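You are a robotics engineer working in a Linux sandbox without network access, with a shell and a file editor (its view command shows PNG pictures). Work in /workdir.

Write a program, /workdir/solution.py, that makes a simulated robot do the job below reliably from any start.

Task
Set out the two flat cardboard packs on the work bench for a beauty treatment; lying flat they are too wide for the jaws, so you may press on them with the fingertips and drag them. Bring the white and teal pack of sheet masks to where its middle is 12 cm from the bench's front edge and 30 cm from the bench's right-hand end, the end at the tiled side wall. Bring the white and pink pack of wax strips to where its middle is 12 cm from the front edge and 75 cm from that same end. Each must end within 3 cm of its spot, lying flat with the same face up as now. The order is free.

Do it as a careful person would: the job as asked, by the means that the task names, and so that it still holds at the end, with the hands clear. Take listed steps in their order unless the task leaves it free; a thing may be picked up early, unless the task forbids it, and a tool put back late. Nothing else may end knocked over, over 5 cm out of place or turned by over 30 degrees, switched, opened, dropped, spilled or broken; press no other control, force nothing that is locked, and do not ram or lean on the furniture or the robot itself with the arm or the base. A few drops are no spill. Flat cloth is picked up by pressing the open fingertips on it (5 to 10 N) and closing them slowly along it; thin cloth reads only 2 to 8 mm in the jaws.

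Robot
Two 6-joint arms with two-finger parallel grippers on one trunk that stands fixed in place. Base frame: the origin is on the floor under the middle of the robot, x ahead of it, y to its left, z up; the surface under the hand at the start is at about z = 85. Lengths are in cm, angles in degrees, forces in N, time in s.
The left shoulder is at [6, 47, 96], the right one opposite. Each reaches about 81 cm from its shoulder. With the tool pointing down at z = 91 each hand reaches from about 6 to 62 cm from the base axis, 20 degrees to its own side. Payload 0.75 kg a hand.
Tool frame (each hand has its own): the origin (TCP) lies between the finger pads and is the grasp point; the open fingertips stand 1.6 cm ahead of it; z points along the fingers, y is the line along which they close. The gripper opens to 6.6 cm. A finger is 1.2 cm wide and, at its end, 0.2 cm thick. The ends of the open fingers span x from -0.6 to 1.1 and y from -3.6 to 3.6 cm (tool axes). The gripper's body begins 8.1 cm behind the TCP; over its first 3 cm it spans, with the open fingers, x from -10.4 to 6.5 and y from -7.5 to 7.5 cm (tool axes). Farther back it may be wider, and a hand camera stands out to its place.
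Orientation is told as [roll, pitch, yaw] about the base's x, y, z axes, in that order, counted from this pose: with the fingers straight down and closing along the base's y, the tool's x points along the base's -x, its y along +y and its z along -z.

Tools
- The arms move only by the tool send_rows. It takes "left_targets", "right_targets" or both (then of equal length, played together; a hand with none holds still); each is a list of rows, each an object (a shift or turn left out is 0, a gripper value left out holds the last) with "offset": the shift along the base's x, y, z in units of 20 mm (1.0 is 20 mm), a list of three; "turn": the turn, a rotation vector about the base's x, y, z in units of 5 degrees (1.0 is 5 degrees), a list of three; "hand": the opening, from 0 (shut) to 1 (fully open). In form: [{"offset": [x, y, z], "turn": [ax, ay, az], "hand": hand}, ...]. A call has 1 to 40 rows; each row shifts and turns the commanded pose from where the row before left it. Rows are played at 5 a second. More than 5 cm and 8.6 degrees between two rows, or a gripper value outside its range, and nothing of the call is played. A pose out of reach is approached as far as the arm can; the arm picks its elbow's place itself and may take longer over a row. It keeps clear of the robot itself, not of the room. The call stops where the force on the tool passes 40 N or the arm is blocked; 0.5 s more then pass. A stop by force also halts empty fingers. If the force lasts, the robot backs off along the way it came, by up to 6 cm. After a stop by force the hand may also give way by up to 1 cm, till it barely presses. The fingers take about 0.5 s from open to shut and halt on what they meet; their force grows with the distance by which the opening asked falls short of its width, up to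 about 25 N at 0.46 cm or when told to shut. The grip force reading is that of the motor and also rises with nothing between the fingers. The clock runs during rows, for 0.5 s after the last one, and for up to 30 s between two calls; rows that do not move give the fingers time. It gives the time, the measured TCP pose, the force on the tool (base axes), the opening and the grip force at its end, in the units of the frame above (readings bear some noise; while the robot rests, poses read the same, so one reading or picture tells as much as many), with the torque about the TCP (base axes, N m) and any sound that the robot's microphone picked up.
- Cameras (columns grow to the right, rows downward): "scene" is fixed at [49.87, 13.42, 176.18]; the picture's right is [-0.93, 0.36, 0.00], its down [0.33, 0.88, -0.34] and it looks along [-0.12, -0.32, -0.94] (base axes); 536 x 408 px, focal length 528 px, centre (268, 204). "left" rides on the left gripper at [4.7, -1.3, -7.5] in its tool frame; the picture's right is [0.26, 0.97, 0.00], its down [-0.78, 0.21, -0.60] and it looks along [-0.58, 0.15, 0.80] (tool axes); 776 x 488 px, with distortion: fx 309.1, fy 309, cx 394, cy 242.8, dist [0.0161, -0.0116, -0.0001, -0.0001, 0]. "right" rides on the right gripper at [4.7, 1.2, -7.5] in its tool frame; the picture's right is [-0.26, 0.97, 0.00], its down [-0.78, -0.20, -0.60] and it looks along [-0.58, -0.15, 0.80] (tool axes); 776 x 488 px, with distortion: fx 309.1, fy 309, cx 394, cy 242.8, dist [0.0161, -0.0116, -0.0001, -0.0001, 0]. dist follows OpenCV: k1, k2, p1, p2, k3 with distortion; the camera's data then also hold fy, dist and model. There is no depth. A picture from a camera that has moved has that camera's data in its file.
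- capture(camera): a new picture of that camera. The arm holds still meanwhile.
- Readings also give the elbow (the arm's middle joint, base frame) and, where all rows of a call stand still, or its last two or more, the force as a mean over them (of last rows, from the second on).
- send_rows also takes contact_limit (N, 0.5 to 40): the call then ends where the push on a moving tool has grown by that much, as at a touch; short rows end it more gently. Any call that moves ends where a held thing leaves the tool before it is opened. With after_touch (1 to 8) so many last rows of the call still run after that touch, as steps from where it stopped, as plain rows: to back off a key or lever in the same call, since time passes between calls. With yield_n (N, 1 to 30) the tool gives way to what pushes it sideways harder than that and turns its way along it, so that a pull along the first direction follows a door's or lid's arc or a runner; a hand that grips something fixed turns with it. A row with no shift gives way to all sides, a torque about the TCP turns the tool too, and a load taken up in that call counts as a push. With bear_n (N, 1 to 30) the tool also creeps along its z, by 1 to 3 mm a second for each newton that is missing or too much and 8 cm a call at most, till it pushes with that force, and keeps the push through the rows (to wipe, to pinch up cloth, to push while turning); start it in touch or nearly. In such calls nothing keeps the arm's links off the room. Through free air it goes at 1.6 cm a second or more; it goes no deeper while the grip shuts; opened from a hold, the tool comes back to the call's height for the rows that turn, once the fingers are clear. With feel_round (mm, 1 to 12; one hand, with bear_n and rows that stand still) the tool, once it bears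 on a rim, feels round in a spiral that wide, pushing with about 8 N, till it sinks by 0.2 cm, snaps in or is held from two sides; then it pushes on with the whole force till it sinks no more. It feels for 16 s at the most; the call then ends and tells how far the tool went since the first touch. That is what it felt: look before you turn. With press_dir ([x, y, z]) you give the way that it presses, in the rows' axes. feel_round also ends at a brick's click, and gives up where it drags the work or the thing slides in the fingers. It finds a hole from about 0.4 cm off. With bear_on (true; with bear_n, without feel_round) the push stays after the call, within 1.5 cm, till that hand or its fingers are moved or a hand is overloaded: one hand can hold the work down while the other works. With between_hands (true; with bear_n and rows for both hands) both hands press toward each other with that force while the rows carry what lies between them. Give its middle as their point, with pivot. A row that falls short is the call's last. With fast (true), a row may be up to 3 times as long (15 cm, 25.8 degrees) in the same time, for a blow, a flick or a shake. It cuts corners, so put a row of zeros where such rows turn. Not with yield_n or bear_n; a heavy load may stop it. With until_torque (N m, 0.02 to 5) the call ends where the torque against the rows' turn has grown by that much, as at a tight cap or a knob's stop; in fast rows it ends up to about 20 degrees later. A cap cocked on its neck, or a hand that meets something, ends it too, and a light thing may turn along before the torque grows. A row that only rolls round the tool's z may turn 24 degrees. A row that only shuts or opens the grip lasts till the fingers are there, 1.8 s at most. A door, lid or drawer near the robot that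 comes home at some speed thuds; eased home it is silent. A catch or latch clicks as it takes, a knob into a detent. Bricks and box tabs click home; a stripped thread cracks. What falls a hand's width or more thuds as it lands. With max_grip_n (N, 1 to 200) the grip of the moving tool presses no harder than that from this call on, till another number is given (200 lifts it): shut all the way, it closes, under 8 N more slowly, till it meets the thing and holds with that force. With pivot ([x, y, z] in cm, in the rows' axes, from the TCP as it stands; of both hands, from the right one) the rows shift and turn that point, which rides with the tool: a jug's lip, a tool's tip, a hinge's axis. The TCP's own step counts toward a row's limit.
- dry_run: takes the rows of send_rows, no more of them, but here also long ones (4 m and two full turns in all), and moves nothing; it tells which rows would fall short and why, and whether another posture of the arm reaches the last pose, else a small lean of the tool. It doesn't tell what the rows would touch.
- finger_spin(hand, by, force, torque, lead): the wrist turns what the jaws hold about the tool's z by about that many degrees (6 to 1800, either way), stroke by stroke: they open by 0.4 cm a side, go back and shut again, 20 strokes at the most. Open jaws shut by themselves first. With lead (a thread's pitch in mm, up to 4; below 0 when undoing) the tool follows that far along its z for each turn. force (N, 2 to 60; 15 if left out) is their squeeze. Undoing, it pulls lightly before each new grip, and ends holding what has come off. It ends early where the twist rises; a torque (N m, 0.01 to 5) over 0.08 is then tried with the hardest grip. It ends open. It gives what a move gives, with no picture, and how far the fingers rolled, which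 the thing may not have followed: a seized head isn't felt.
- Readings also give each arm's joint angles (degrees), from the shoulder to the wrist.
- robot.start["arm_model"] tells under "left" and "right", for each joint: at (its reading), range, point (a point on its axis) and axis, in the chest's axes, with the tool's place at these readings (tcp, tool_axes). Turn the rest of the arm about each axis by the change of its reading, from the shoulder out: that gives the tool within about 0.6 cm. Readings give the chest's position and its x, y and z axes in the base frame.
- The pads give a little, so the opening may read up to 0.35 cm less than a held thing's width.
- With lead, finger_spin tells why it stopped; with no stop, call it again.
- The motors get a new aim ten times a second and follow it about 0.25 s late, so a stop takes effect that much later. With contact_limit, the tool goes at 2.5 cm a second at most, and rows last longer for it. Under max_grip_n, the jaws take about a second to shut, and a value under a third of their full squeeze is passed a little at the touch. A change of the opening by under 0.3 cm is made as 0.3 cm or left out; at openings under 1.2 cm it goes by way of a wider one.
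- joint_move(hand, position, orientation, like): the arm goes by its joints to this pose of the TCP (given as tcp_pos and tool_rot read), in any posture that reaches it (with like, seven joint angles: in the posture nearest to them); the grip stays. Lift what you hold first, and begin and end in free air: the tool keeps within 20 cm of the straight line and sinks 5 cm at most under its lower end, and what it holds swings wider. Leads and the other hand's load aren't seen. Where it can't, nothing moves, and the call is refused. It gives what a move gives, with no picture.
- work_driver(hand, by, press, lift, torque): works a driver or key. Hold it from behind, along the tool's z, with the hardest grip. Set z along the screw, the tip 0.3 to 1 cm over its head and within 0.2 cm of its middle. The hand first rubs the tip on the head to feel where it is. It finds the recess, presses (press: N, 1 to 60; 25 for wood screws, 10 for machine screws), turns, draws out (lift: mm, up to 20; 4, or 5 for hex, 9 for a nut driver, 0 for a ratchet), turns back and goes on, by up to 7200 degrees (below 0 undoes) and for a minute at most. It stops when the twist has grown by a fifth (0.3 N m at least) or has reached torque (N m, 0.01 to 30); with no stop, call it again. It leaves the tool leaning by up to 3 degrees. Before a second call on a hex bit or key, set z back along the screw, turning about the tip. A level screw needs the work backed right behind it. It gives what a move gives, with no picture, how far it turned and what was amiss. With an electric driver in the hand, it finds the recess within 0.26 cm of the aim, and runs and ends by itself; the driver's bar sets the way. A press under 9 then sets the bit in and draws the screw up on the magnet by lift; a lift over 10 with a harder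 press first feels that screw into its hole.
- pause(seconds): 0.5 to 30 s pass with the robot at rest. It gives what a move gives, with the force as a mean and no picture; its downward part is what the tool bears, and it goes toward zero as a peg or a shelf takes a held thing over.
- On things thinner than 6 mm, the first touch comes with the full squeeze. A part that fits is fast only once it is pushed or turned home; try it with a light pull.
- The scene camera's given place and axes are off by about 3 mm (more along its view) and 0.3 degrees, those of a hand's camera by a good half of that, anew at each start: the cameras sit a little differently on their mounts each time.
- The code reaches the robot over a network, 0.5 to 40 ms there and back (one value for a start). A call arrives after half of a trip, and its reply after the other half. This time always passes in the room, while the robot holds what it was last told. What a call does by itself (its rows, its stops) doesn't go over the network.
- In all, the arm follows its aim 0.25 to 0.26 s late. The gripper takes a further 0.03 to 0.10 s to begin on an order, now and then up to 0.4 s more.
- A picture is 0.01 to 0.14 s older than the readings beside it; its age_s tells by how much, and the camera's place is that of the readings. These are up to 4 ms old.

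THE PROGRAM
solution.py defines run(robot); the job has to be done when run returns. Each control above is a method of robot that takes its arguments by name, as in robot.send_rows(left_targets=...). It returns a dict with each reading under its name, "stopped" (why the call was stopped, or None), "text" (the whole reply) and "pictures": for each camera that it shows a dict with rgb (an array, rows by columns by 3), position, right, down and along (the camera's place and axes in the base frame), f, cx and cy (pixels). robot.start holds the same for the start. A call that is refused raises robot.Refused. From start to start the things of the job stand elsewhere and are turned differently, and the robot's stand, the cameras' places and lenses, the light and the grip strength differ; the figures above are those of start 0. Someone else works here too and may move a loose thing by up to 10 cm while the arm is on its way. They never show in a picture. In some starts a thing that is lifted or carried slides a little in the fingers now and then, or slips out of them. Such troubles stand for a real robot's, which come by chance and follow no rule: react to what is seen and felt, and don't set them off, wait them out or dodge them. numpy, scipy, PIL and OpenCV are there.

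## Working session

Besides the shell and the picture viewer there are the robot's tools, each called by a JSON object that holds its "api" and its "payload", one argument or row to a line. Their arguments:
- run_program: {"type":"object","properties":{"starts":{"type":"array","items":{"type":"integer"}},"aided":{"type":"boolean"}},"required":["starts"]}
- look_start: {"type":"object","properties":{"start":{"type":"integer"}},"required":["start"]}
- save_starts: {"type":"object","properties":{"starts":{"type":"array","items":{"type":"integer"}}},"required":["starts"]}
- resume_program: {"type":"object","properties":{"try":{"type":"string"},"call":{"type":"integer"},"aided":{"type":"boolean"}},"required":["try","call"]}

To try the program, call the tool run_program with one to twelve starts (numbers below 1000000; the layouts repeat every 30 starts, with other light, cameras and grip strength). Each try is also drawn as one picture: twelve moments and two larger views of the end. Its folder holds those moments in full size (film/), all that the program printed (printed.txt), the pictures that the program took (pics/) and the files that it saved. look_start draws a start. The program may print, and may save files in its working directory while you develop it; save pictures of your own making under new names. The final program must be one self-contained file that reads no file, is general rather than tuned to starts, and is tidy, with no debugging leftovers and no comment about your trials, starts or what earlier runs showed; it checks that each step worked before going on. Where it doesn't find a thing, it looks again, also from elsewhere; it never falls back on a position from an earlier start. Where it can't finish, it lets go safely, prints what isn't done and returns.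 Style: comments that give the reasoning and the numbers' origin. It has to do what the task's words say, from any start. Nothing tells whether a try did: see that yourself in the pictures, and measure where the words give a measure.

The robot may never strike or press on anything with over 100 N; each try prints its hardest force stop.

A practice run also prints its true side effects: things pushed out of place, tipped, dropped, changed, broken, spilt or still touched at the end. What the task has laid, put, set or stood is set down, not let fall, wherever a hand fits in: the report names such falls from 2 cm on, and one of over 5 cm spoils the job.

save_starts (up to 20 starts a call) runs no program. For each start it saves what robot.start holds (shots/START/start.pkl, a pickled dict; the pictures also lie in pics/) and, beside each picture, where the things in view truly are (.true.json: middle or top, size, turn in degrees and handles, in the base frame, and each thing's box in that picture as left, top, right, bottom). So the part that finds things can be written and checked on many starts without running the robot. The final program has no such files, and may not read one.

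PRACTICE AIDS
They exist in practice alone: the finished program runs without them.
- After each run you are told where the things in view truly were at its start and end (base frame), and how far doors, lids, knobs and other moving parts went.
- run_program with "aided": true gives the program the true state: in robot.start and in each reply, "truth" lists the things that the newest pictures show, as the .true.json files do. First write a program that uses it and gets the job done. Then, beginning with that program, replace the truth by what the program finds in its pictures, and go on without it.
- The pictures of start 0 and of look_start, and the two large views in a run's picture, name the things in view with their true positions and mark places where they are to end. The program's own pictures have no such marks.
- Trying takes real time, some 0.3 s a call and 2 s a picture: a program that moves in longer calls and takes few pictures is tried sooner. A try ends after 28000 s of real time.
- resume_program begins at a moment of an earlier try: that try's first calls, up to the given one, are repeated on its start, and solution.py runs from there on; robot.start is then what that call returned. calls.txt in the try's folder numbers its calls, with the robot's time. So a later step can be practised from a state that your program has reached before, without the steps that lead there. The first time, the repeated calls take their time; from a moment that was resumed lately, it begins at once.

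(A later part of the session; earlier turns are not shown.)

```bash
cd /workdir; cut -c1-150 runs/007_start9/txt.txt | sed 's/, /,/g' | sed -n '1,135p'
```

```text
5.4 left move [-4.4 37.1 11.6] -> [24.3,43.03,120.31] [-0.8,-6.2,0.0] F [0.9,-1.6,-9.4] elb 88.9 None
9.5 right move [ -5.7 -23.7   9.5] -> [24.42,-42.95,119.95] [0.1,-6.0,0.0] F [4.3,2.1,-6.3] elb 89.7 None
  cap#0 scene [('she',[34.4,-18.7],-90.0),('wax',[49.6,-5.0],-90.0)]
    fit_pack teal scene search -> [ 34.5 -18.9] 0 0.99 0.89
    fit_pack pink scene search -> [49.7 -5.3] 0 0.98 0.91
    front_edge [[29.0,30.2],[29.0,-58.7]]
  cap#1 right [('she',[34.4,-18.7],-90.0),('wax',[49.6,-5.0],-90.0)]
    front_edge [[28.8,-23.6],[31.6,-62.2]]
    fit_pack teal hand search -> [ 34.2 -20.3] 4 0.99 0.92
    fit_pack pink hand search -> [47.7 -5.1] 5 0.99 0.92
    correct_pose True
    bench_corner [29.0,-63.2]
STROKE teal right grip [0. 0.] route [[34.5,-18.9],[41.0,-33.2]] cost 1.0
16.7 right move [  5.   20.6 -19.7] -> [28.93,-22.6,100.71] [0.7,-11.2,33.0] F [-2.1,-3.8,3.1] elb 112.7 None
  cap#2 right [('she',[34.4,-18.7],-90.0),('wax',[49.6,-5.0],-90.0)]
    fit_pack teal hand search -> [ 34.  -17.9] 6 0.99 0.94
19.9 right move [ 5.7  5.2 -7.4] -> [34.12,-17.49,93.01] [0.1,-9.5,33.5] F [-8.6,-8.4,0.6] elb 105.8 None
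  cap#3 right [('she',[34.4,-18.7],-90.0),('wax',[49.6,-5.0],-90.0)]
    fit_pack teal hand guess [ 34.  -17.9   5.8] -> [ 34.4 -18. ] 6 0.99 0.86
21.6 right move [ 0.5  0.1 -1.5] -> [35.04,-17.15,91.83] [-0.2,-10.6,33.8] F [-1.5,-0.4,5.0] elb 105.8 None
22.9 right bear [0. 0. 0.] -> [35.06,-17.16,90.8] [-0.2,-10.7,33.8] F [0.4,2.1,5.9] elb 106.8 None
24.3 right bear [0. 0. 0.] -> [35.12,-17.16,90.33] [-0.2,-11.0,33.6] F [-0.1,1.1,19.1] elb 107.4 None
25.6 right bear [0. 0. 0.] -> [35.12,-17.17,90.35] [-0.2,-11.0,33.6] F [-3.9,-3.2,6.1] elb 107.4 None
  cap#4 right [('she',[34.4,-18.7],-90.0),('wax',[49.6,-5.0],-90.0)]
    fit_pack teal hand guess [ 34.  -17.9   5.8] -> [ 34.3 -18.1] 6 0.95 0.71
27.5 right bear [ 2.2 -4.8  0. ] -> [37.16,-21.09,90.36] [0.2,-11.3,33.9] F [6.9,13.7,11.9] elb 110.6 None
  cap#5 right [('she',[36.4,-22.4],-90.0),('wax',[49.6,-5.0],-90.0)]
    fit_pack teal hand guess [ 36.  -21.8   5.8] -> [ 36.3 -21.9] 7 0.94 0.73
29.4 right bear [ 2.2 -4.8  0. ] -> [39.41,-25.87,90.34] [0.2,-11.2,33.8] F [8.8,11.2,11.2] elb 112.8 None
  cap#6 right [('she',[38.6,-27.0],-90.0),('wax',[49.6,-5.0],-90.0)]
    fit_pack teal hand guess [ 38.6 -26.7   6.6] -> [ 38.5 -26.6] 6 0.95 0.71
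31.3 right bear [ 2.2 -4.8  0. ] -> [41.65,-30.61,90.32] [0.2,-11.4,33.9] F [7.7,9.4,11.4] elb 113.5 None
  cap#7 right [('she',[40.8,-31.5],-90.0),('wax',[49.6,-5.0],-90.0)]
    fit_pack teal hand guess [ 40.8 -31.3   5.9] -> [ 40.7 -31.2] 5 0.96 0.76
33.0 right move [0.  0.  4.5] -> [41.31,-31.46,92.83] [0.5,-8.4,33.7] F [1.4,1.0,-9.8] elb 110.1 None
37.9 right move [-17.3 -11.5  27.2] -> [24.86,-42.65,121.16] [-1.3,-7.9,0.5] F [2.8,0.2,-6.3] elb 86.5 None
  cap#8 scene [('she',[40.5,-32.1],-90.0),('wax',[49.6,-5.0],-90.0)]
    fit_pack teal scene search -> [ 40.6 -32.3] -0 0.99 0.88
    fit_pack pink scene search -> [49.7 -5.3] 0 0.98 0.91
    front_edge [[29.0,29.6],[29.0,-58.6]]
  cap#9 right [('she',[40.5,-32.1],-90.0),('wax',[49.6,-5.0],-90.0)]
    front_edge [[29.7,-25.3],[31.5,-62.2]]
    fit_pack teal hand search -> [ 40.3 -33.2] 4 0.99 0.90
    fit_pack pink hand search -> [47.9 -5.8] 5 0.98 0.93
    correct_pose True
    bench_corner [29.0,-63.5]
STROKE pink left grip [0. 0.] route [[49.7,-5.3],[41.0,11.6]] cost 1.0
47.4 left move [ 18.4 -40.5 -24.3] -> [42.14,3.06,95.69] [-0.4,-35.0,-47.9] F [-9.9,12.0,-0.2] elb 85.8 None
  cap#10 left [('she',[40.5,-32.1],-90.0),('wax',[49.6,-5.0],-90.0)]
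    fit_pack pink hand search -> [49.5 -4.9] -2 0.99 0.95
50.5 left move [ 7.3 -7.9 -2.7] -> [49.43,-5.1,92.81] [0.1,-35.1,-48.3] F [-19.0,22.9,-3.4] elb 45.7 None
  cap#11 left [('she',[40.5,-32.1],-90.0),('wax',[50.6,2.3],-90.0)]
    fit_pack pink hand guess [49.5 -4.9 -2.3] -> [50.9 -2.5] -12 -0.06 0.34
52.5 left move [0.  0.  2.1] -> [49.49,-5.13,94.67] [0.1,-34.9,-48.2] F [-19.2,22.7,-4.0] elb 41.8 None
55.0 left move [-6.8  7.7  1.4] -> [42.92,2.47,94.84] [0.3,-33.7,-48.2] F [13.8,-15.1,-0.3] elb 82.3 None
  cap#12 left [('she',[40.5,-32.1],-90.0),('wax',[50.6,2.3],-90.0)]
    fit_pack pink hand search -> [50.6  2.3] -2 0.99 0.94
PRINT The wax strips lie elsewhere now; aiming anew.
57.9 left move [0.8 6.7 2.1] -> [43.72,8.97,97.4] [-0.3,-30.8,-45.4] F [12.5,-13.7,-1.5] elb 89.0 None
  cap#13 left [('she',[40.5,-32.1],-90.0),('wax',[50.6,2.3],-90.0)]
    fit_pack pink hand search -> [50.6  2.4] -2 0.99 0.93
61.1 left move [ 7.  -6.6 -4.5] -> [50.33,2.66,94.06] [-0.2,-31.0,-45.1] F [-15.8,16.7,-3.6] elb 62.8 None
62.6 left move [ 0.4 -0.3 -1.1] -> [50.85,2.36,93.0] [0.4,-30.0,-45.5] F [-15.7,16.0,-1.5] elb 59.9 None
  cap#14 left [('she',[40.5,-32.1],-90.0),('wax',[50.6,2.3],-90.0)]
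    fit_pack pink hand guess [50.6  2.4 -2.5] -> [50.9  2.4] -3 0.94 0.91
64.3 left move [-0.1 -0.  -1.9] -> [50.91,2.24,91.63] [0.0,-30.1,-44.8] F [4.3,-2.6,5.6] elb 61.2 None
65.7 left bear [0. 0. 0.] -> [50.91,2.27,90.46] [0.0,-30.2,-44.8] F [4.2,-2.1,4.9] elb 62.5 None
67.0 left bear [0. 0. 0.] -> [50.9,2.28,89.52] [0.0,-30.4,-44.8] F [4.2,-2.5,7.7] elb 63.6 None
68.3 left bear [0. 0. 0.] -> [50.97,2.18,89.5] [0.0,-30.8,-44.8] F [5.3,-4.6,9.9] elb 63.8 None
  cap#15 left [('she',[40.5,-32.1],-90.0),('wax',[50.7,2.2],-90.0)]
    fit_pack pink hand guess [50.6  2.4 -2.5] -> [51.   1.9] 1 0.99 0.75
70.0 left bear [-3.2  3.1  0. ] -> [48.13,4.98,89.47] [0.2,-31.5,-45.1] F [14.3,-13.6,9.8] elb 79.4 None
  cap#16 left [('she',[40.5,-32.1],-90.0),('wax',[47.9,5.0],-90.0)]
    fit_pack pink hand guess [47.8  5.2 -2.5] -> [48.2  4.8] 0 0.99 0.75
71.7 left bear [-3.2  3.1  0. ] -> [44.95,8.06,89.48] [0.3,-31.8,-45.3] F [12.9,-13.4,10.4] elb 93.1 None
  cap#17 left [('she',[40.5,-32.1],-90.0),('wax',[44.8,8.1],-90.0)]
    fit_pack pink hand guess [45.1  7.8  0.3] -> [45.   7.9] -1 0.99 0.77
73.4 left bear [-3.2  3.1  0. ] -> [41.81,11.13,89.48] [0.4,-32.0,-45.5] F [13.2,-11.7,9.9] elb 104.9 None
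  cap#18 left [('she',[40.5,-32.1],-90.0),('wax',[41.7,11.1],-90.0)]
    fit_pack pink hand guess [41.9 11.  -0.8] -> [41.9 10.9] -1 0.99 0.76
75.1 left move [0.  0.  5.5] -> [40.93,11.98,92.06] [0.1,-28.1,-45.1] F [-1.0,0.6,-9.7] elb 102.6 None
76.6 left move [0.  0.  2.9] -> [41.08,11.81,94.91] [0.0,-28.1,-44.9] F [1.0,0.5,-9.5] elb 99.3 None
82.4 left move [-17.1  31.2  25.1] -> [24.6,42.58,121.73] [0.3,-8.9,0.0] F [0.7,-2.2,-8.8] elb 85.6 None
  cap#19 scene [('she',[40.5,-32.1],-90.0),('wax',[40.8,11.9],-90.0)]
    fit_pack teal scene search -> [ 40.6 -32.3] -0 0.99 0.87
    fit_pack pink scene search -> [41.  11.6] 1 0.98 0.91
    front_edge [[28.9,29.6],[29.0,-58.4]]
  cap#20 right [('she',[40.5,-32.1],-90.0),('wax',[40.8,11.9],-90.0)]
    front_edge [[29.7,-26.5],[31.6,-62.3]]
    fit_pack teal hand search -> [ 40.1 -33.1] 3 0.99 0.90
    fit_pack pink hand search -> [40.5  1.9] 11 0.00 0.71
    correct_pose True
    bench_corner [29.0,-63.5]
STROKE teal right grip [0. 0.] route [[40.6,-32.3],[41.0,-33.5]] cost 1.0
89.0 right move [ 10.1   8.  -20.9] -> [34.45,-35.1,100.99] [0.6,-11.4,21.2] F [-0.1,-1.5,6.4] elb 117.3 None
  cap#21 right [('she',[40.5,-32.1],-90.0),('wax',[40.8,11.9],-90.0)]
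    fit_pack teal hand search -> [ 40.3 -31.9] 5 0.99 0.93
92.3 right move [ 6.6  3.5 -7.7] -> [40.61,-31.59,92.7] [0.0,-9.4,22.4] F [-10.6,-5.0,-0.7] elb 112.8 None
  cap#22 right [('she',[40.5,-32.1],-90.0),('wax',[40.8,11.9],-90.0)]
    fit_pack teal hand guess [ 40.3 -31.9   5.4] -> [ 40.6 -31.9] 7 0.99 0.88
94.0 right move [ 0.4  0.  -1.2] -> [41.26,-31.32,91.79] [0.1,-10.2,22.1] F [-2.1,-1.6,4.3] elb 112.8 None
95.4 right bear [0. 0. 0.] -> [41.34,-31.3,90.9] [0.1,-10.6,22.1] F [0.2,-0.2,5.6] elb 113.8 None
96.7 right bear [0. 0. 0.] -> [41.37,-31.29,90.32] [0.1,-10.8,22.1] F [1.5,1.3,17.8] elb 114.4 None
98.0 right bear [0. 0. 0.] -> [41.36,-31.3,90.35] [0.1,-10.8,22.1] F [-1.8,-0.6,7.1] elb 114.4 None
  cap#23 right [('she',[40.5,-32.1],-90.0),('wax',[40.8,11.9],-90.0)]
    fit_pack teal hand guess [ 40.3 -31.9   5.4] -> [ 40.4 -31.8] 7 0.97 0.79
99.5 right bear [ 0.3 -1.2  0. ] -> [41.56,-31.73,90.35] [0.7,-10.9,22.2] F [2.4,8.0,12.1] elb 114.5 None
  cap#24 right [('she',[40.7,-32.4],-90.0),('wax',[40.8,11.9],-90.0)]
    fit_pack teal hand guess [ 40.5 -32.3   5.4] -> [ 40.6 -32.1] 7 0.97 0.81
101.2 right move [0.  0.  4.4] -> [41.27,-32.55,92.8] [0.1,-8.2,22.1] F [1.1,1.1,-10.1] elb 111.2 None
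106.0 right move [-17.3 -10.5  27.2] -> [24.88,-42.86,121.22] [-0.5,-8.2,0.1] F [1.9,-0.6,-7.4] elb 86.6 None
  cap#25 scene [('she',[40.4,-32.9],-90.0),('wax',[40.8,11.9],-90.0)]
    fit_pack teal scene search -> [ 40.6 -33.2] 0 0.99 0.90
    fit_pack pink scene search -> [41.  11.6] 1 0.98 0.91
    front_edge [[28.9,29.6],[29.0,-58.8]]
  cap#26 right [('she',[40.4,-32.9],-90.0),('wax',[40.8,11.9],-90.0)]
    front_edge [[29.8,-26.5],[31.4,-62.3]]
    fit_pack teal hand search -> [ 40.1 -33.7] 3 0.99 0.91
    fit_pack pink hand search -> [46.2  3.3] -163 0.00 0.79
    correct_pose True
    bench_corner [29.0,-63.5]
PRINT Done: the sheet masks lie 11.6 cm from the front edge and 30.3 cm from the right-hand end.
PRINT Done: the wax strips lie 12.0 cm from the front edge and 75.1 cm from the right-hand end.
```

```bash
cd /workdir && ls && wc -l main.py && sed -n 1,380p main.py
```

```text
dbg_tail.py
devutil.py
main.py
mont.py
pics
runs
see.py
shots
solution.py
start0
t1.py
t2.py
t3.py
t4.py
t5.py
vis.py
741 main.py
"""Set out two flat packs on the work bench by pressing on them and dragging them.

Each round parks the hands, measures the bench and the packs, and makes one stroke: a hand
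lands on a pack, drags it and lifts off. Rounds go on until both packs are seen on their spots.
Lengths are in cm, angles in degrees and forces in N, all in the robot's base frame.
"""
from collections import namedtuple

import cv2
import numpy as np
from scipy import ndimage
from scipy.optimize import least_squares, minimize
from scipy.spatial.transform import Rotation

BENCH_Z = 85.0  # the given height of the work surface
UP = np.array([0.0, 0.0, 1.0])

# Sizes and print are measured on the packs' upper faces, from the middle: u runs along the
# length, away from the colour band, and v across it. `band` is the band's inner border (its u
# and the height of its wave), `marks` are (u from, u to, half width, darkness, colour), and
# `from_end` is the task's distance from the bench's right-hand end.
Pack = namedtuple("Pack", "name colour length width height band marks from_end")
MASKS = Pack("sheet masks", "teal", 15.0, 11.0, 3.5, (-3.6, 0.55),
             ((-2.5, -1.1, 3.9, 0.15, 0.0), (-0.35, 1.0, 0.57, 0.8, 0.0),
              (2.1, 3.55, 0.47, 0.8, 0.0), (4.6, 6.3, 0.95, 0.3, 0.3)), 30.0)
STRIPS = Pack("wax strips", "pink", 16.0, 9.0, 3.0, (-3.5, 0.0),
              ((-2.7, -1.3, 3.2, 0.15, 0.0), (-0.35, 1.25, 0.48, 1.0, 0.0),
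               (2.3, 3.9, 0.3, 1.0, 0.0), (4.2, 4.5, 3.6, 0.5, 0.7),
               (5.0, 6.5, 1.0, 0.2, 0.3)), 75.0)
PACKS = (MASKS, STRIPS)
FROM_FRONT = 12.0  # the task's distance from the front edge, for both packs
ALLOWED = 3.0      # the task's tolerance
AIMED = 1.2        # a pack farther off is dragged again; the rest is left for measuring errors

# The part of the bench that is searched: what the arms can reach, and a pack's length more.
WORK_LOW, WORK_HIGH = np.array([18.0, -62.0]), np.array([75.0, 40.0])


class Trouble(Exception):
    """A step did not work."""


def turn2(angle):
    c, s = np.cos(np.radians(angle)), np.sin(np.radians(angle))
    return np.array([[c, -s], [s, c]])


def unit(vector):
    return vector / np.linalg.norm(vector)


def distance(a, b):
    return float(np.linalg.norm(np.subtract(a, b)))


def at_height(xy, z):
    xy = np.asarray(xy, float)
    return np.concatenate([xy, np.full(xy.shape[:-1] + (1,), z)], axis=-1)


def grid_of(first, second):
    return np.stack(np.meshgrid(first, second, indexing="ij"), axis=-1)


def top_of(pack):
    return BENCH_Z + pack.height


def depth_inside(pack, uv):
    """How far points lie inside the pack's outline (below 0: outside)."""
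    return np.minimum(pack.length / 2 - np.abs(uv[..., 0]), pack.width / 2 - np.abs(uv[..., 1]))


# ------------------------------------------------------------------------------- pictures

class View:
    """A picture with its camera. `pivot` is the TCP for a hand's camera, else None."""

    def __init__(self, picture, pivot=None):
        self.picture = picture
        self.pivot = pivot
        self.position = np.array(picture["position"], float)
        self.axes = np.array([picture["right"], picture["down"], picture["along"]], float)
        rgb = np.asarray(picture["rgb"], np.float32)
        # In logarithms a shadow only adds a constant; the 12 keeps dark grain from counting.
        self.log = np.log(cv2.GaussianBlur(rgb, (0, 0), 0.7) + 12.0)
        self.free = np.ones(rgb.shape[:2], np.float32)
        if pivot is not None:
            self.free[self._fingers(rgb)] = 0.0

    @staticmethod
    def _fingers(rgb):
        """The fingers are the black that reaches in from the picture's lower border."""
        value = cv2.blur(rgb, (5, 5)).max(axis=2)
        dark = (value < 0.22 * np.percentile(value, 90)).astype(np.uint8)
        labels, _ = ndimage.label(cv2.morphologyEx(dark, cv2.MORPH_OPEN, np.ones((5, 5))))
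        fingers = np.isin(labels, labels[-1][labels[-1] > 0]).astype(np.uint8)
        fingers = cv2.morphologyEx(fingers, cv2.MORPH_CLOSE, np.ones((31, 31)))  # highlights
        return cv2.dilate(fingers, np.ones((9, 9))) > 0

    def sample(self, xy, z):
        """Log colours at a grid of points at height z, and which of them are in view."""
        pic = self.picture
        x, y, ahead = np.moveaxis((at_height(xy, z) - self.position) @ self.axes.T, -1, 0)
        x, y = x / np.maximum(ahead, 1.0), y / np.maximum(ahead, 1.0)
        r2 = np.minimum(x * x + y * y, 3.0)  # the lens model holds only inside the picture
        k1, k2 = pic.get("dist", (0.0, 0.0))[:2]
        stretch = 1 + k1 * r2 + k2 * r2 * r2
        col = (pic["cx"] + pic["f"] * x * stretch).astype(np.float32)
        row = (pic["cy"] + pic.get("fy", pic["f"]) * y * stretch).astype(np.float32)
        log = cv2.remap(self.log, col, row, cv2.INTER_LINEAR, borderMode=cv2.BORDER_REPLICATE)
        return log, (cv2.remap(self.free, col, row, cv2.INTER_LINEAR) > 0.99) & (ahead > 1.0)


def against_bench(log, seen):
    """Log colours less the bench's, which fills most of the brighter half of any map. This
    takes out the camera's brightness and colour cast."""
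    if not seen.any():
        return np.zeros_like(log)
    bright = seen & (log[..., 1] >= np.median(log[..., 1][seen]))
    return log - np.median(log[bright], axis=0)


# ------------------------------------------------------------------------- finding a pack

CELL = 0.125  # a map's cell, a little finer than a pixel of the scene camera
BLUR = 0.3    # print and picture are compared at this blur, which forgives lens and grain

# Where a pack lies, and how well its colour and its ink match (0 to 1). `mark` is the middle
# of what showed of it, in u and v, and `ray` is where the uncorrected camera puts that point.
Sighting = namedtuple("Sighting", "xy yaw colour ink mark ray")


def printed_face(pack, uv):
    """The colour and the ink expected at points of the pack, and where each is compared."""
    u, v, inside = uv[..., 0], uv[..., 1], depth_inside(pack, uv)
    border = pack.band[0] - pack.band[1] * np.sin(2 * np.pi * v / pack.width)
    colour = ((inside > 0) & (u < border)).astype(np.float32)
    ink = np.zeros_like(colour)
    for start, end, half, darkness, tint in pack.marks:
        mark = (u > start) & (u < end) & (np.abs(v) < half)
        ink[mark], colour[mark] = darkness, tint
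    # The colour is also compared 1.5 cm round the pack, where there should be none.
    return (colour, ink), (inside > -1.5, (inside > 0.6) & (u > border + 0.5))


def seen_face(view, pack, low, high):
    """Maps at the height of the pack's top: its colour, dark print, and what is in view."""
    xy = grid_of(np.arange(low[0], high[0], CELL), np.arange(low[1], high[1], CELL))
    log, seen = view.sample(xy, top_of(pack))
    r, g, b = np.moveaxis(against_bench(log, seen), -1, 0)
    # Full colour is set at the palest that the band looks when it is overexposed.
    if pack.colour == "teal":  # green and blue alike, both well over red
        colour = (np.minimum(g, b) - r - np.abs(g - b) - 0.1) / 0.3
    else:                      # red over green, and blue over green too
        colour = (np.minimum(r - g, 2.0 * (b - g)) - 0.06) / 0.14
    # Print is darker than what is round it and under 1.6 cm wide; shadows are wider.
    ink = cv2.morphologyEx(np.ascontiguousarray(g), cv2.MORPH_BLACKHAT, np.ones((13, 13))) / 0.7
    weight = seen.astype(np.float32)
    share = cv2.GaussianBlur(weight, (0, 0), BLUR / CELL) + 1e-6
    return [cv2.GaussianBlur(np.clip(m, 0, 1) * weight, (0, 0), BLUR / CELL) / share * weight
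            for m in (colour, ink)] + [weight]


def rough_poses(pack, maps, low):
    """The three best (x, y, yaw) from sliding the print over maps made three times coarser."""
    *images, weight = [cv2.blur(m, (3, 3))[::3, ::3].copy() for m in maps]
    steps = np.arange(-30, 31) * 3 * CELL  # covers half a pack's diagonal and the margin

    def slide(image, template):
        return cv2.filter2D(image, -1, template.astype(np.float32), borderType=cv2.BORDER_CONSTANT)

    found = []
    for yaw in range(-180, 180, 10):
        score = 0.0
        for image, want, area in zip(images, *printed_face(pack, grid_of(steps, steps) @ turn2(yaw))):
            want = cv2.GaussianBlur(want, (0, 0), 1.0) * area
            # Overlap over the sum of both energies: 1 for a match, 0 for nothing in common.
            energy = slide(image * image, area) + slide(weight, want * want)
            score = score + 2 * slide(image, want) / (energy + 0.1 * (want * want).sum())
        cell = np.array(np.unravel_index(np.argmax(score), score.shape))
        found.append((score.max(), *(low + cell * 3 * CELL), yaw))
    return [pose[1:] for pose in sorted(found, reverse=True)[:3]]


def fit_pack(view, pack, low, high, guess=None):
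    """The best fit of the pack's print between two corners, or from a guess (x, y, yaw)."""
    maps = seen_face(view, pack, low, high)
    uv = grid_of(np.arange(-10, 10.1, CELL), np.arange(-7.5, 7.6, CELL))
    expected, areas = printed_face(pack, uv)
    expected = [cv2.GaussianBlur(m, (0, 0), BLUR / CELL)[::2, ::2] for m in expected]
    areas, uv, top = [a[::2, ::2] for a in areas], uv[::2, ::2], top_of(pack)

    def on_map(params, points):
        """Where points of the pack show. The parameters are x, y and the yaw in fives of
        degrees; for a hand's camera also its tilt about the TCP and its height, in units of
        their given errors, 3 degrees and 0.5 cm."""
        xy = params[:2] + points @ turn2(5.0 * params[2]).T
        if view.pivot is None:
            return xy
        tilt = Rotation.from_rotvec([3.0 * params[3], 3.0 * params[4], 0.0], degrees=True)
        ray = (at_height(xy, top + 0.5 * params[5]) - view.pivot) @ tilt.as_matrix().T
        ray += view.pivot - view.position
        return view.position[:2] + ray[..., :2] * (top - view.position[2]) / ray[..., 2:]

    def compare(params):
        cells = ((on_map(params, uv) - low) / CELL).astype(np.float32)
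        *images, seen = [cv2.remap(m, cells[..., 1], cells[..., 0], cv2.INTER_LINEAR) for m in maps]
        matches = []
        for image, want, area in zip(images, expected, areas):
            w = seen * area
            a = image - (image * w).sum() / (w.sum() + 1e-6)
            b = want - (want * w).sum() / (w.sum() + 1e-6)
            # A correlation; the small constants make it fade when little of the print shows.
            spread = ((w * a * a).sum() + 0.3) * ((w * b * b).sum() + 1.0)
            matches.append(float((w * a * b).sum() / np.sqrt(spread)))
        return matches, seen * sum(expected)

    def cost(params):
        return 0.004 * np.sum(params[3:] ** 2) - sum(compare(params)[0])

    fits = []
    for x, y, yaw in [guess] if guess else rough_poses(pack, maps, low):
        first = np.array([x, y, yaw / 5.0] + [0.0] * (0 if view.pivot is None else 3))
        simplex = np.vstack([first, first + 0.6 * np.eye(len(first))])
        fits.append(minimize(cost, first, method="Nelder-Mead",
                             options={"initial_simplex": simplex, "xatol": 0.02, "fatol": 1e-4}))
    best = min(fits, key=lambda fit: fit.fun).x
    matches, shown = compare(best)
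    mark = (uv * shown[..., None]).sum(axis=(0, 1)) / (shown.sum() + 1e-6)
    return Sighting(best[:2], 5.0 * best[2], *matches, mark, at_height(on_map(best, mark), top))


def find_pack(view, pack, near=None):
    """The pack, face up, anywhere or round a place; else None. The pack in full view scores
    about 0.9 on both counts, and other things of its colour lack the ink."""
    # 22 cm covers half a pack and the 10 cm by which someone may have moved it.
    low, high = (WORK_LOW, WORK_HIGH) if near is None else (near - 22.0, near + 22.0)
    seen = fit_pack(view, pack, low, high)
    return seen if seen.colour > 0.8 and seen.ink > 0.7 else None


def confirm_pack(view, pack, xy, yaw):
    """From close by, whether the pack lies within 2 cm of where it is expected. The fingers
    hide part of the print there and shade the rest, so less is asked of the match."""
    seen = fit_pack(view, pack, xy - 14.0, xy + 14.0, guess=(*xy, yaw))
    return seen if seen.colour > 0.7 and seen.ink > 0.4 and distance(seen.xy, xy) < 2.0 else None


# ---------------------------------------------------------------------- finding the bench

def straight_edges(view, start, outward, depth, length, max_angle):
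    """The long, sharp, straight edges on the bench's plane, in the order met going outward.

    The search starts on the line through `start`, square to `outward`, from length[0] to
    length[1] to the left. Gives for each edge two points, at the ends of the part that was
    seen, and by how much it is bluer beyond the edge (as a difference of logarithms).
    """
    cell, axes = 0.25, np.array([turn2(90) @ outward, outward])
    s, t = np.arange(*length, cell), np.arange(0, depth, cell)
    log, seen = view.sample(start + grid_of(s, t) @ axes, BENCH_Z)
    log = against_bench(log, seen)
    grey, blue = log.mean(axis=2), log[..., 2] - log[..., 0]
    # Where the near side is black, the robot is in the way.
    seen = ndimage.binary_erosion(seen, np.ones((5, 7))) & (np.roll(grey, 4, axis=1) > -1.1)
    # Tint counts more than brightness, since shadows change mainly the brightness.
    tone = cv2.blur(np.dstack([grey, 2.0 * (log - grey[..., None])]), (1, 11))
    step = np.linalg.norm(np.roll(tone, 1, axis=1) - np.roll(tone, -1, axis=1), axis=2)
    # A soft shadow is as steep 1 cm to either side; an edge is not. A step of 5 % is still
    # grain or texture, one of 15 % counts in full.
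    sharp = (step - np.minimum(np.roll(step, 4, axis=1), np.roll(step, -4, axis=1))) * seen
    evidence = np.clip((sharp - 0.05) / 0.1, 0, 1)
    rows, from_middle = np.arange(len(s))[:, None], s - s.mean()

    def columns(slope, offsets):
        cols = np.round((offsets + slope * from_middle[:, None]) / cell).astype(int)
        return np.clip(cols, 0, len(t) - 1)

    # A line must be an edge over half of what shows of it, and a third of it must show.
    slopes = np.tan(np.radians(np.arange(-max_angle, max_angle + 0.1, 0.25)))
    scores = np.array([evidence[rows, c].sum(axis=0) / np.maximum(seen[rows, c].sum(axis=0), len(s) / 3)
                       for c in (columns(slope, t) for slope in slopes)])
    best = scores.max(axis=0)
    edges = []
    for k in np.flatnonzero((best > 0.55) & (best >= ndimage.maximum_filter1d(best, 9))):
        # Fit the line to the steepest place of each row within 0.5 cm of the rough one.
        cols = columns(slopes[scores[:, k].argmax()], t[k] + np.arange(-2, 3) * cell)
        cols = cols[rows[:, 0], sharp[rows, cols].argmax(axis=1)]
        good = evidence[rows[:, 0], cols] > 0.5
        slope, offset = np.polyfit(from_middle[good], t[cols[good]], 1)
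        ends = np.percentile(from_middle[good], [5, 95])
        points = start + np.column_stack([ends + s.mean(), offset + slope * ends]) @ axes
        near, far = (columns(slope, offset + way * np.arange(0.75, 3, cell)) for way in (-1, 1))
        both = seen[rows, near] & seen[rows, far]
        bluer = np.median((blue[rows, far] - blue[rows, near])[both]) if both.any() else 0.0
        edges.append((points, bluer))
    return edges


def front_edge(view, max_angle):
    """Two points on the bench's front edge, the left one first, or None. It is the first edge
    on the way from the packs to the robot's own table, which ends at about x = 20."""
    edges = straight_edges(view, np.array([45.0, 0.0]), np.array([-1.0, 0.0]), 24.0,
                           (-35.0, 65.0), max_angle)
    return edges[0][0] if edges else None


def bench_corner(view, front):
    """The bench's front right corner, or None. The end is where the beige top gives way to the
    blue-grey tiles, a step of about 0.18 in blueness; it lies beyond the right shoulder."""
    left = unit(front[0] - front[1])
    start = front[1] + left * (-48.0 - front[1, 1]) / left[1]
    edges = straight_edges(view, start, -left, 40.0, (1.0, 24.0), 4.0)
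    needed = max([0.09] + [0.8 * bluer for _, bluer in edges])
    for points, bluer in edges:
        if bluer >= needed:
            return start + left * ((points.mean(axis=0) - start) @ left)
    return None


def correct_pose(view, front, known):
    """Correct a hand camera's pose by the front edge and the packs as the scene camera saw
    them, and tell whether they agree. Its given 6 degrees of error are 4 cm on the bench."""
    edge = front_edge(view, 10.0)
    sightings = {pack: find_pack(view, pack, place.xy) for pack, place in known.items()}
    sightings = {pack: seen for pack, seen in sightings.items() if seen}
    if edge is None or not sightings:
        return False
    inward = turn2(-90) @ unit(front[0] - front[1])

    def misfit(params):
        origin, rotation = view.position + params[3:], Rotation.from_rotvec(params[:3], degrees=True)

        def lands(point):
            ray = rotation.apply(point - view.position)
            return (origin + ray * (point[2] - origin[2]) / ray[2])[:2]

        errors = [(lands(point) - front[0]) @ inward for point in at_height(edge, BENCH_Z)]
        for pack, seen in sightings.items():
            errors += list(lands(seen.ray) - known[pack].xy - turn2(known[pack].yaw) @ seen.mark)
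        # Each term is in units of its likely error: 0.3 cm, then 4 degrees and 0.7 cm.
        return np.r_[np.array(errors) / 0.3, params[:3] / 4.0, params[3:] / 0.7]

    fit = least_squares(misfit, np.zeros(6))
    view.position = view.position + fit.x[3:]
    view.axes = Rotation.from_rotvec(fit.x[:3], degrees=True).apply(view.axes)
    return bool(np.abs(fit.fun).max() < 3.0)


class Bench:
    """The bench's corner and direction, as the median of all measurements so far."""

    def __init__(self):
        self.corners, self.lefts = [], []

    def add(self, corner, front):
        self.corners.append(corner)
        self.lefts.append(unit(front[0] - front[1]))
        self.corner = np.median(self.corners, axis=0)
        self.left = unit(np.median(self.lefts, axis=0))
        self.inward = turn2(-90) @ self.left

    def point(self, from_front, from_end):
        return self.corner + from_front * self.inward + from_end * self.left

    def measures(self, xy):
        """Distances from the front edge and from the right-hand end."""
        return (xy - self.corner) @ self.inward, (xy - self.corner) @ self.left

    def spot(self, pack):
        return self.point(FROM_FRONT, pack.from_end)


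# ------------------------------------------------------------------------- choosing a way

MAP_CELL = 0.5
MAP = grid_of(np.arange(WORK_LOW[0], WORK_HIGH[0], MAP_CELL),
              np.arange(WORK_LOW[1], WORK_HIGH[1], MAP_CELL))
```

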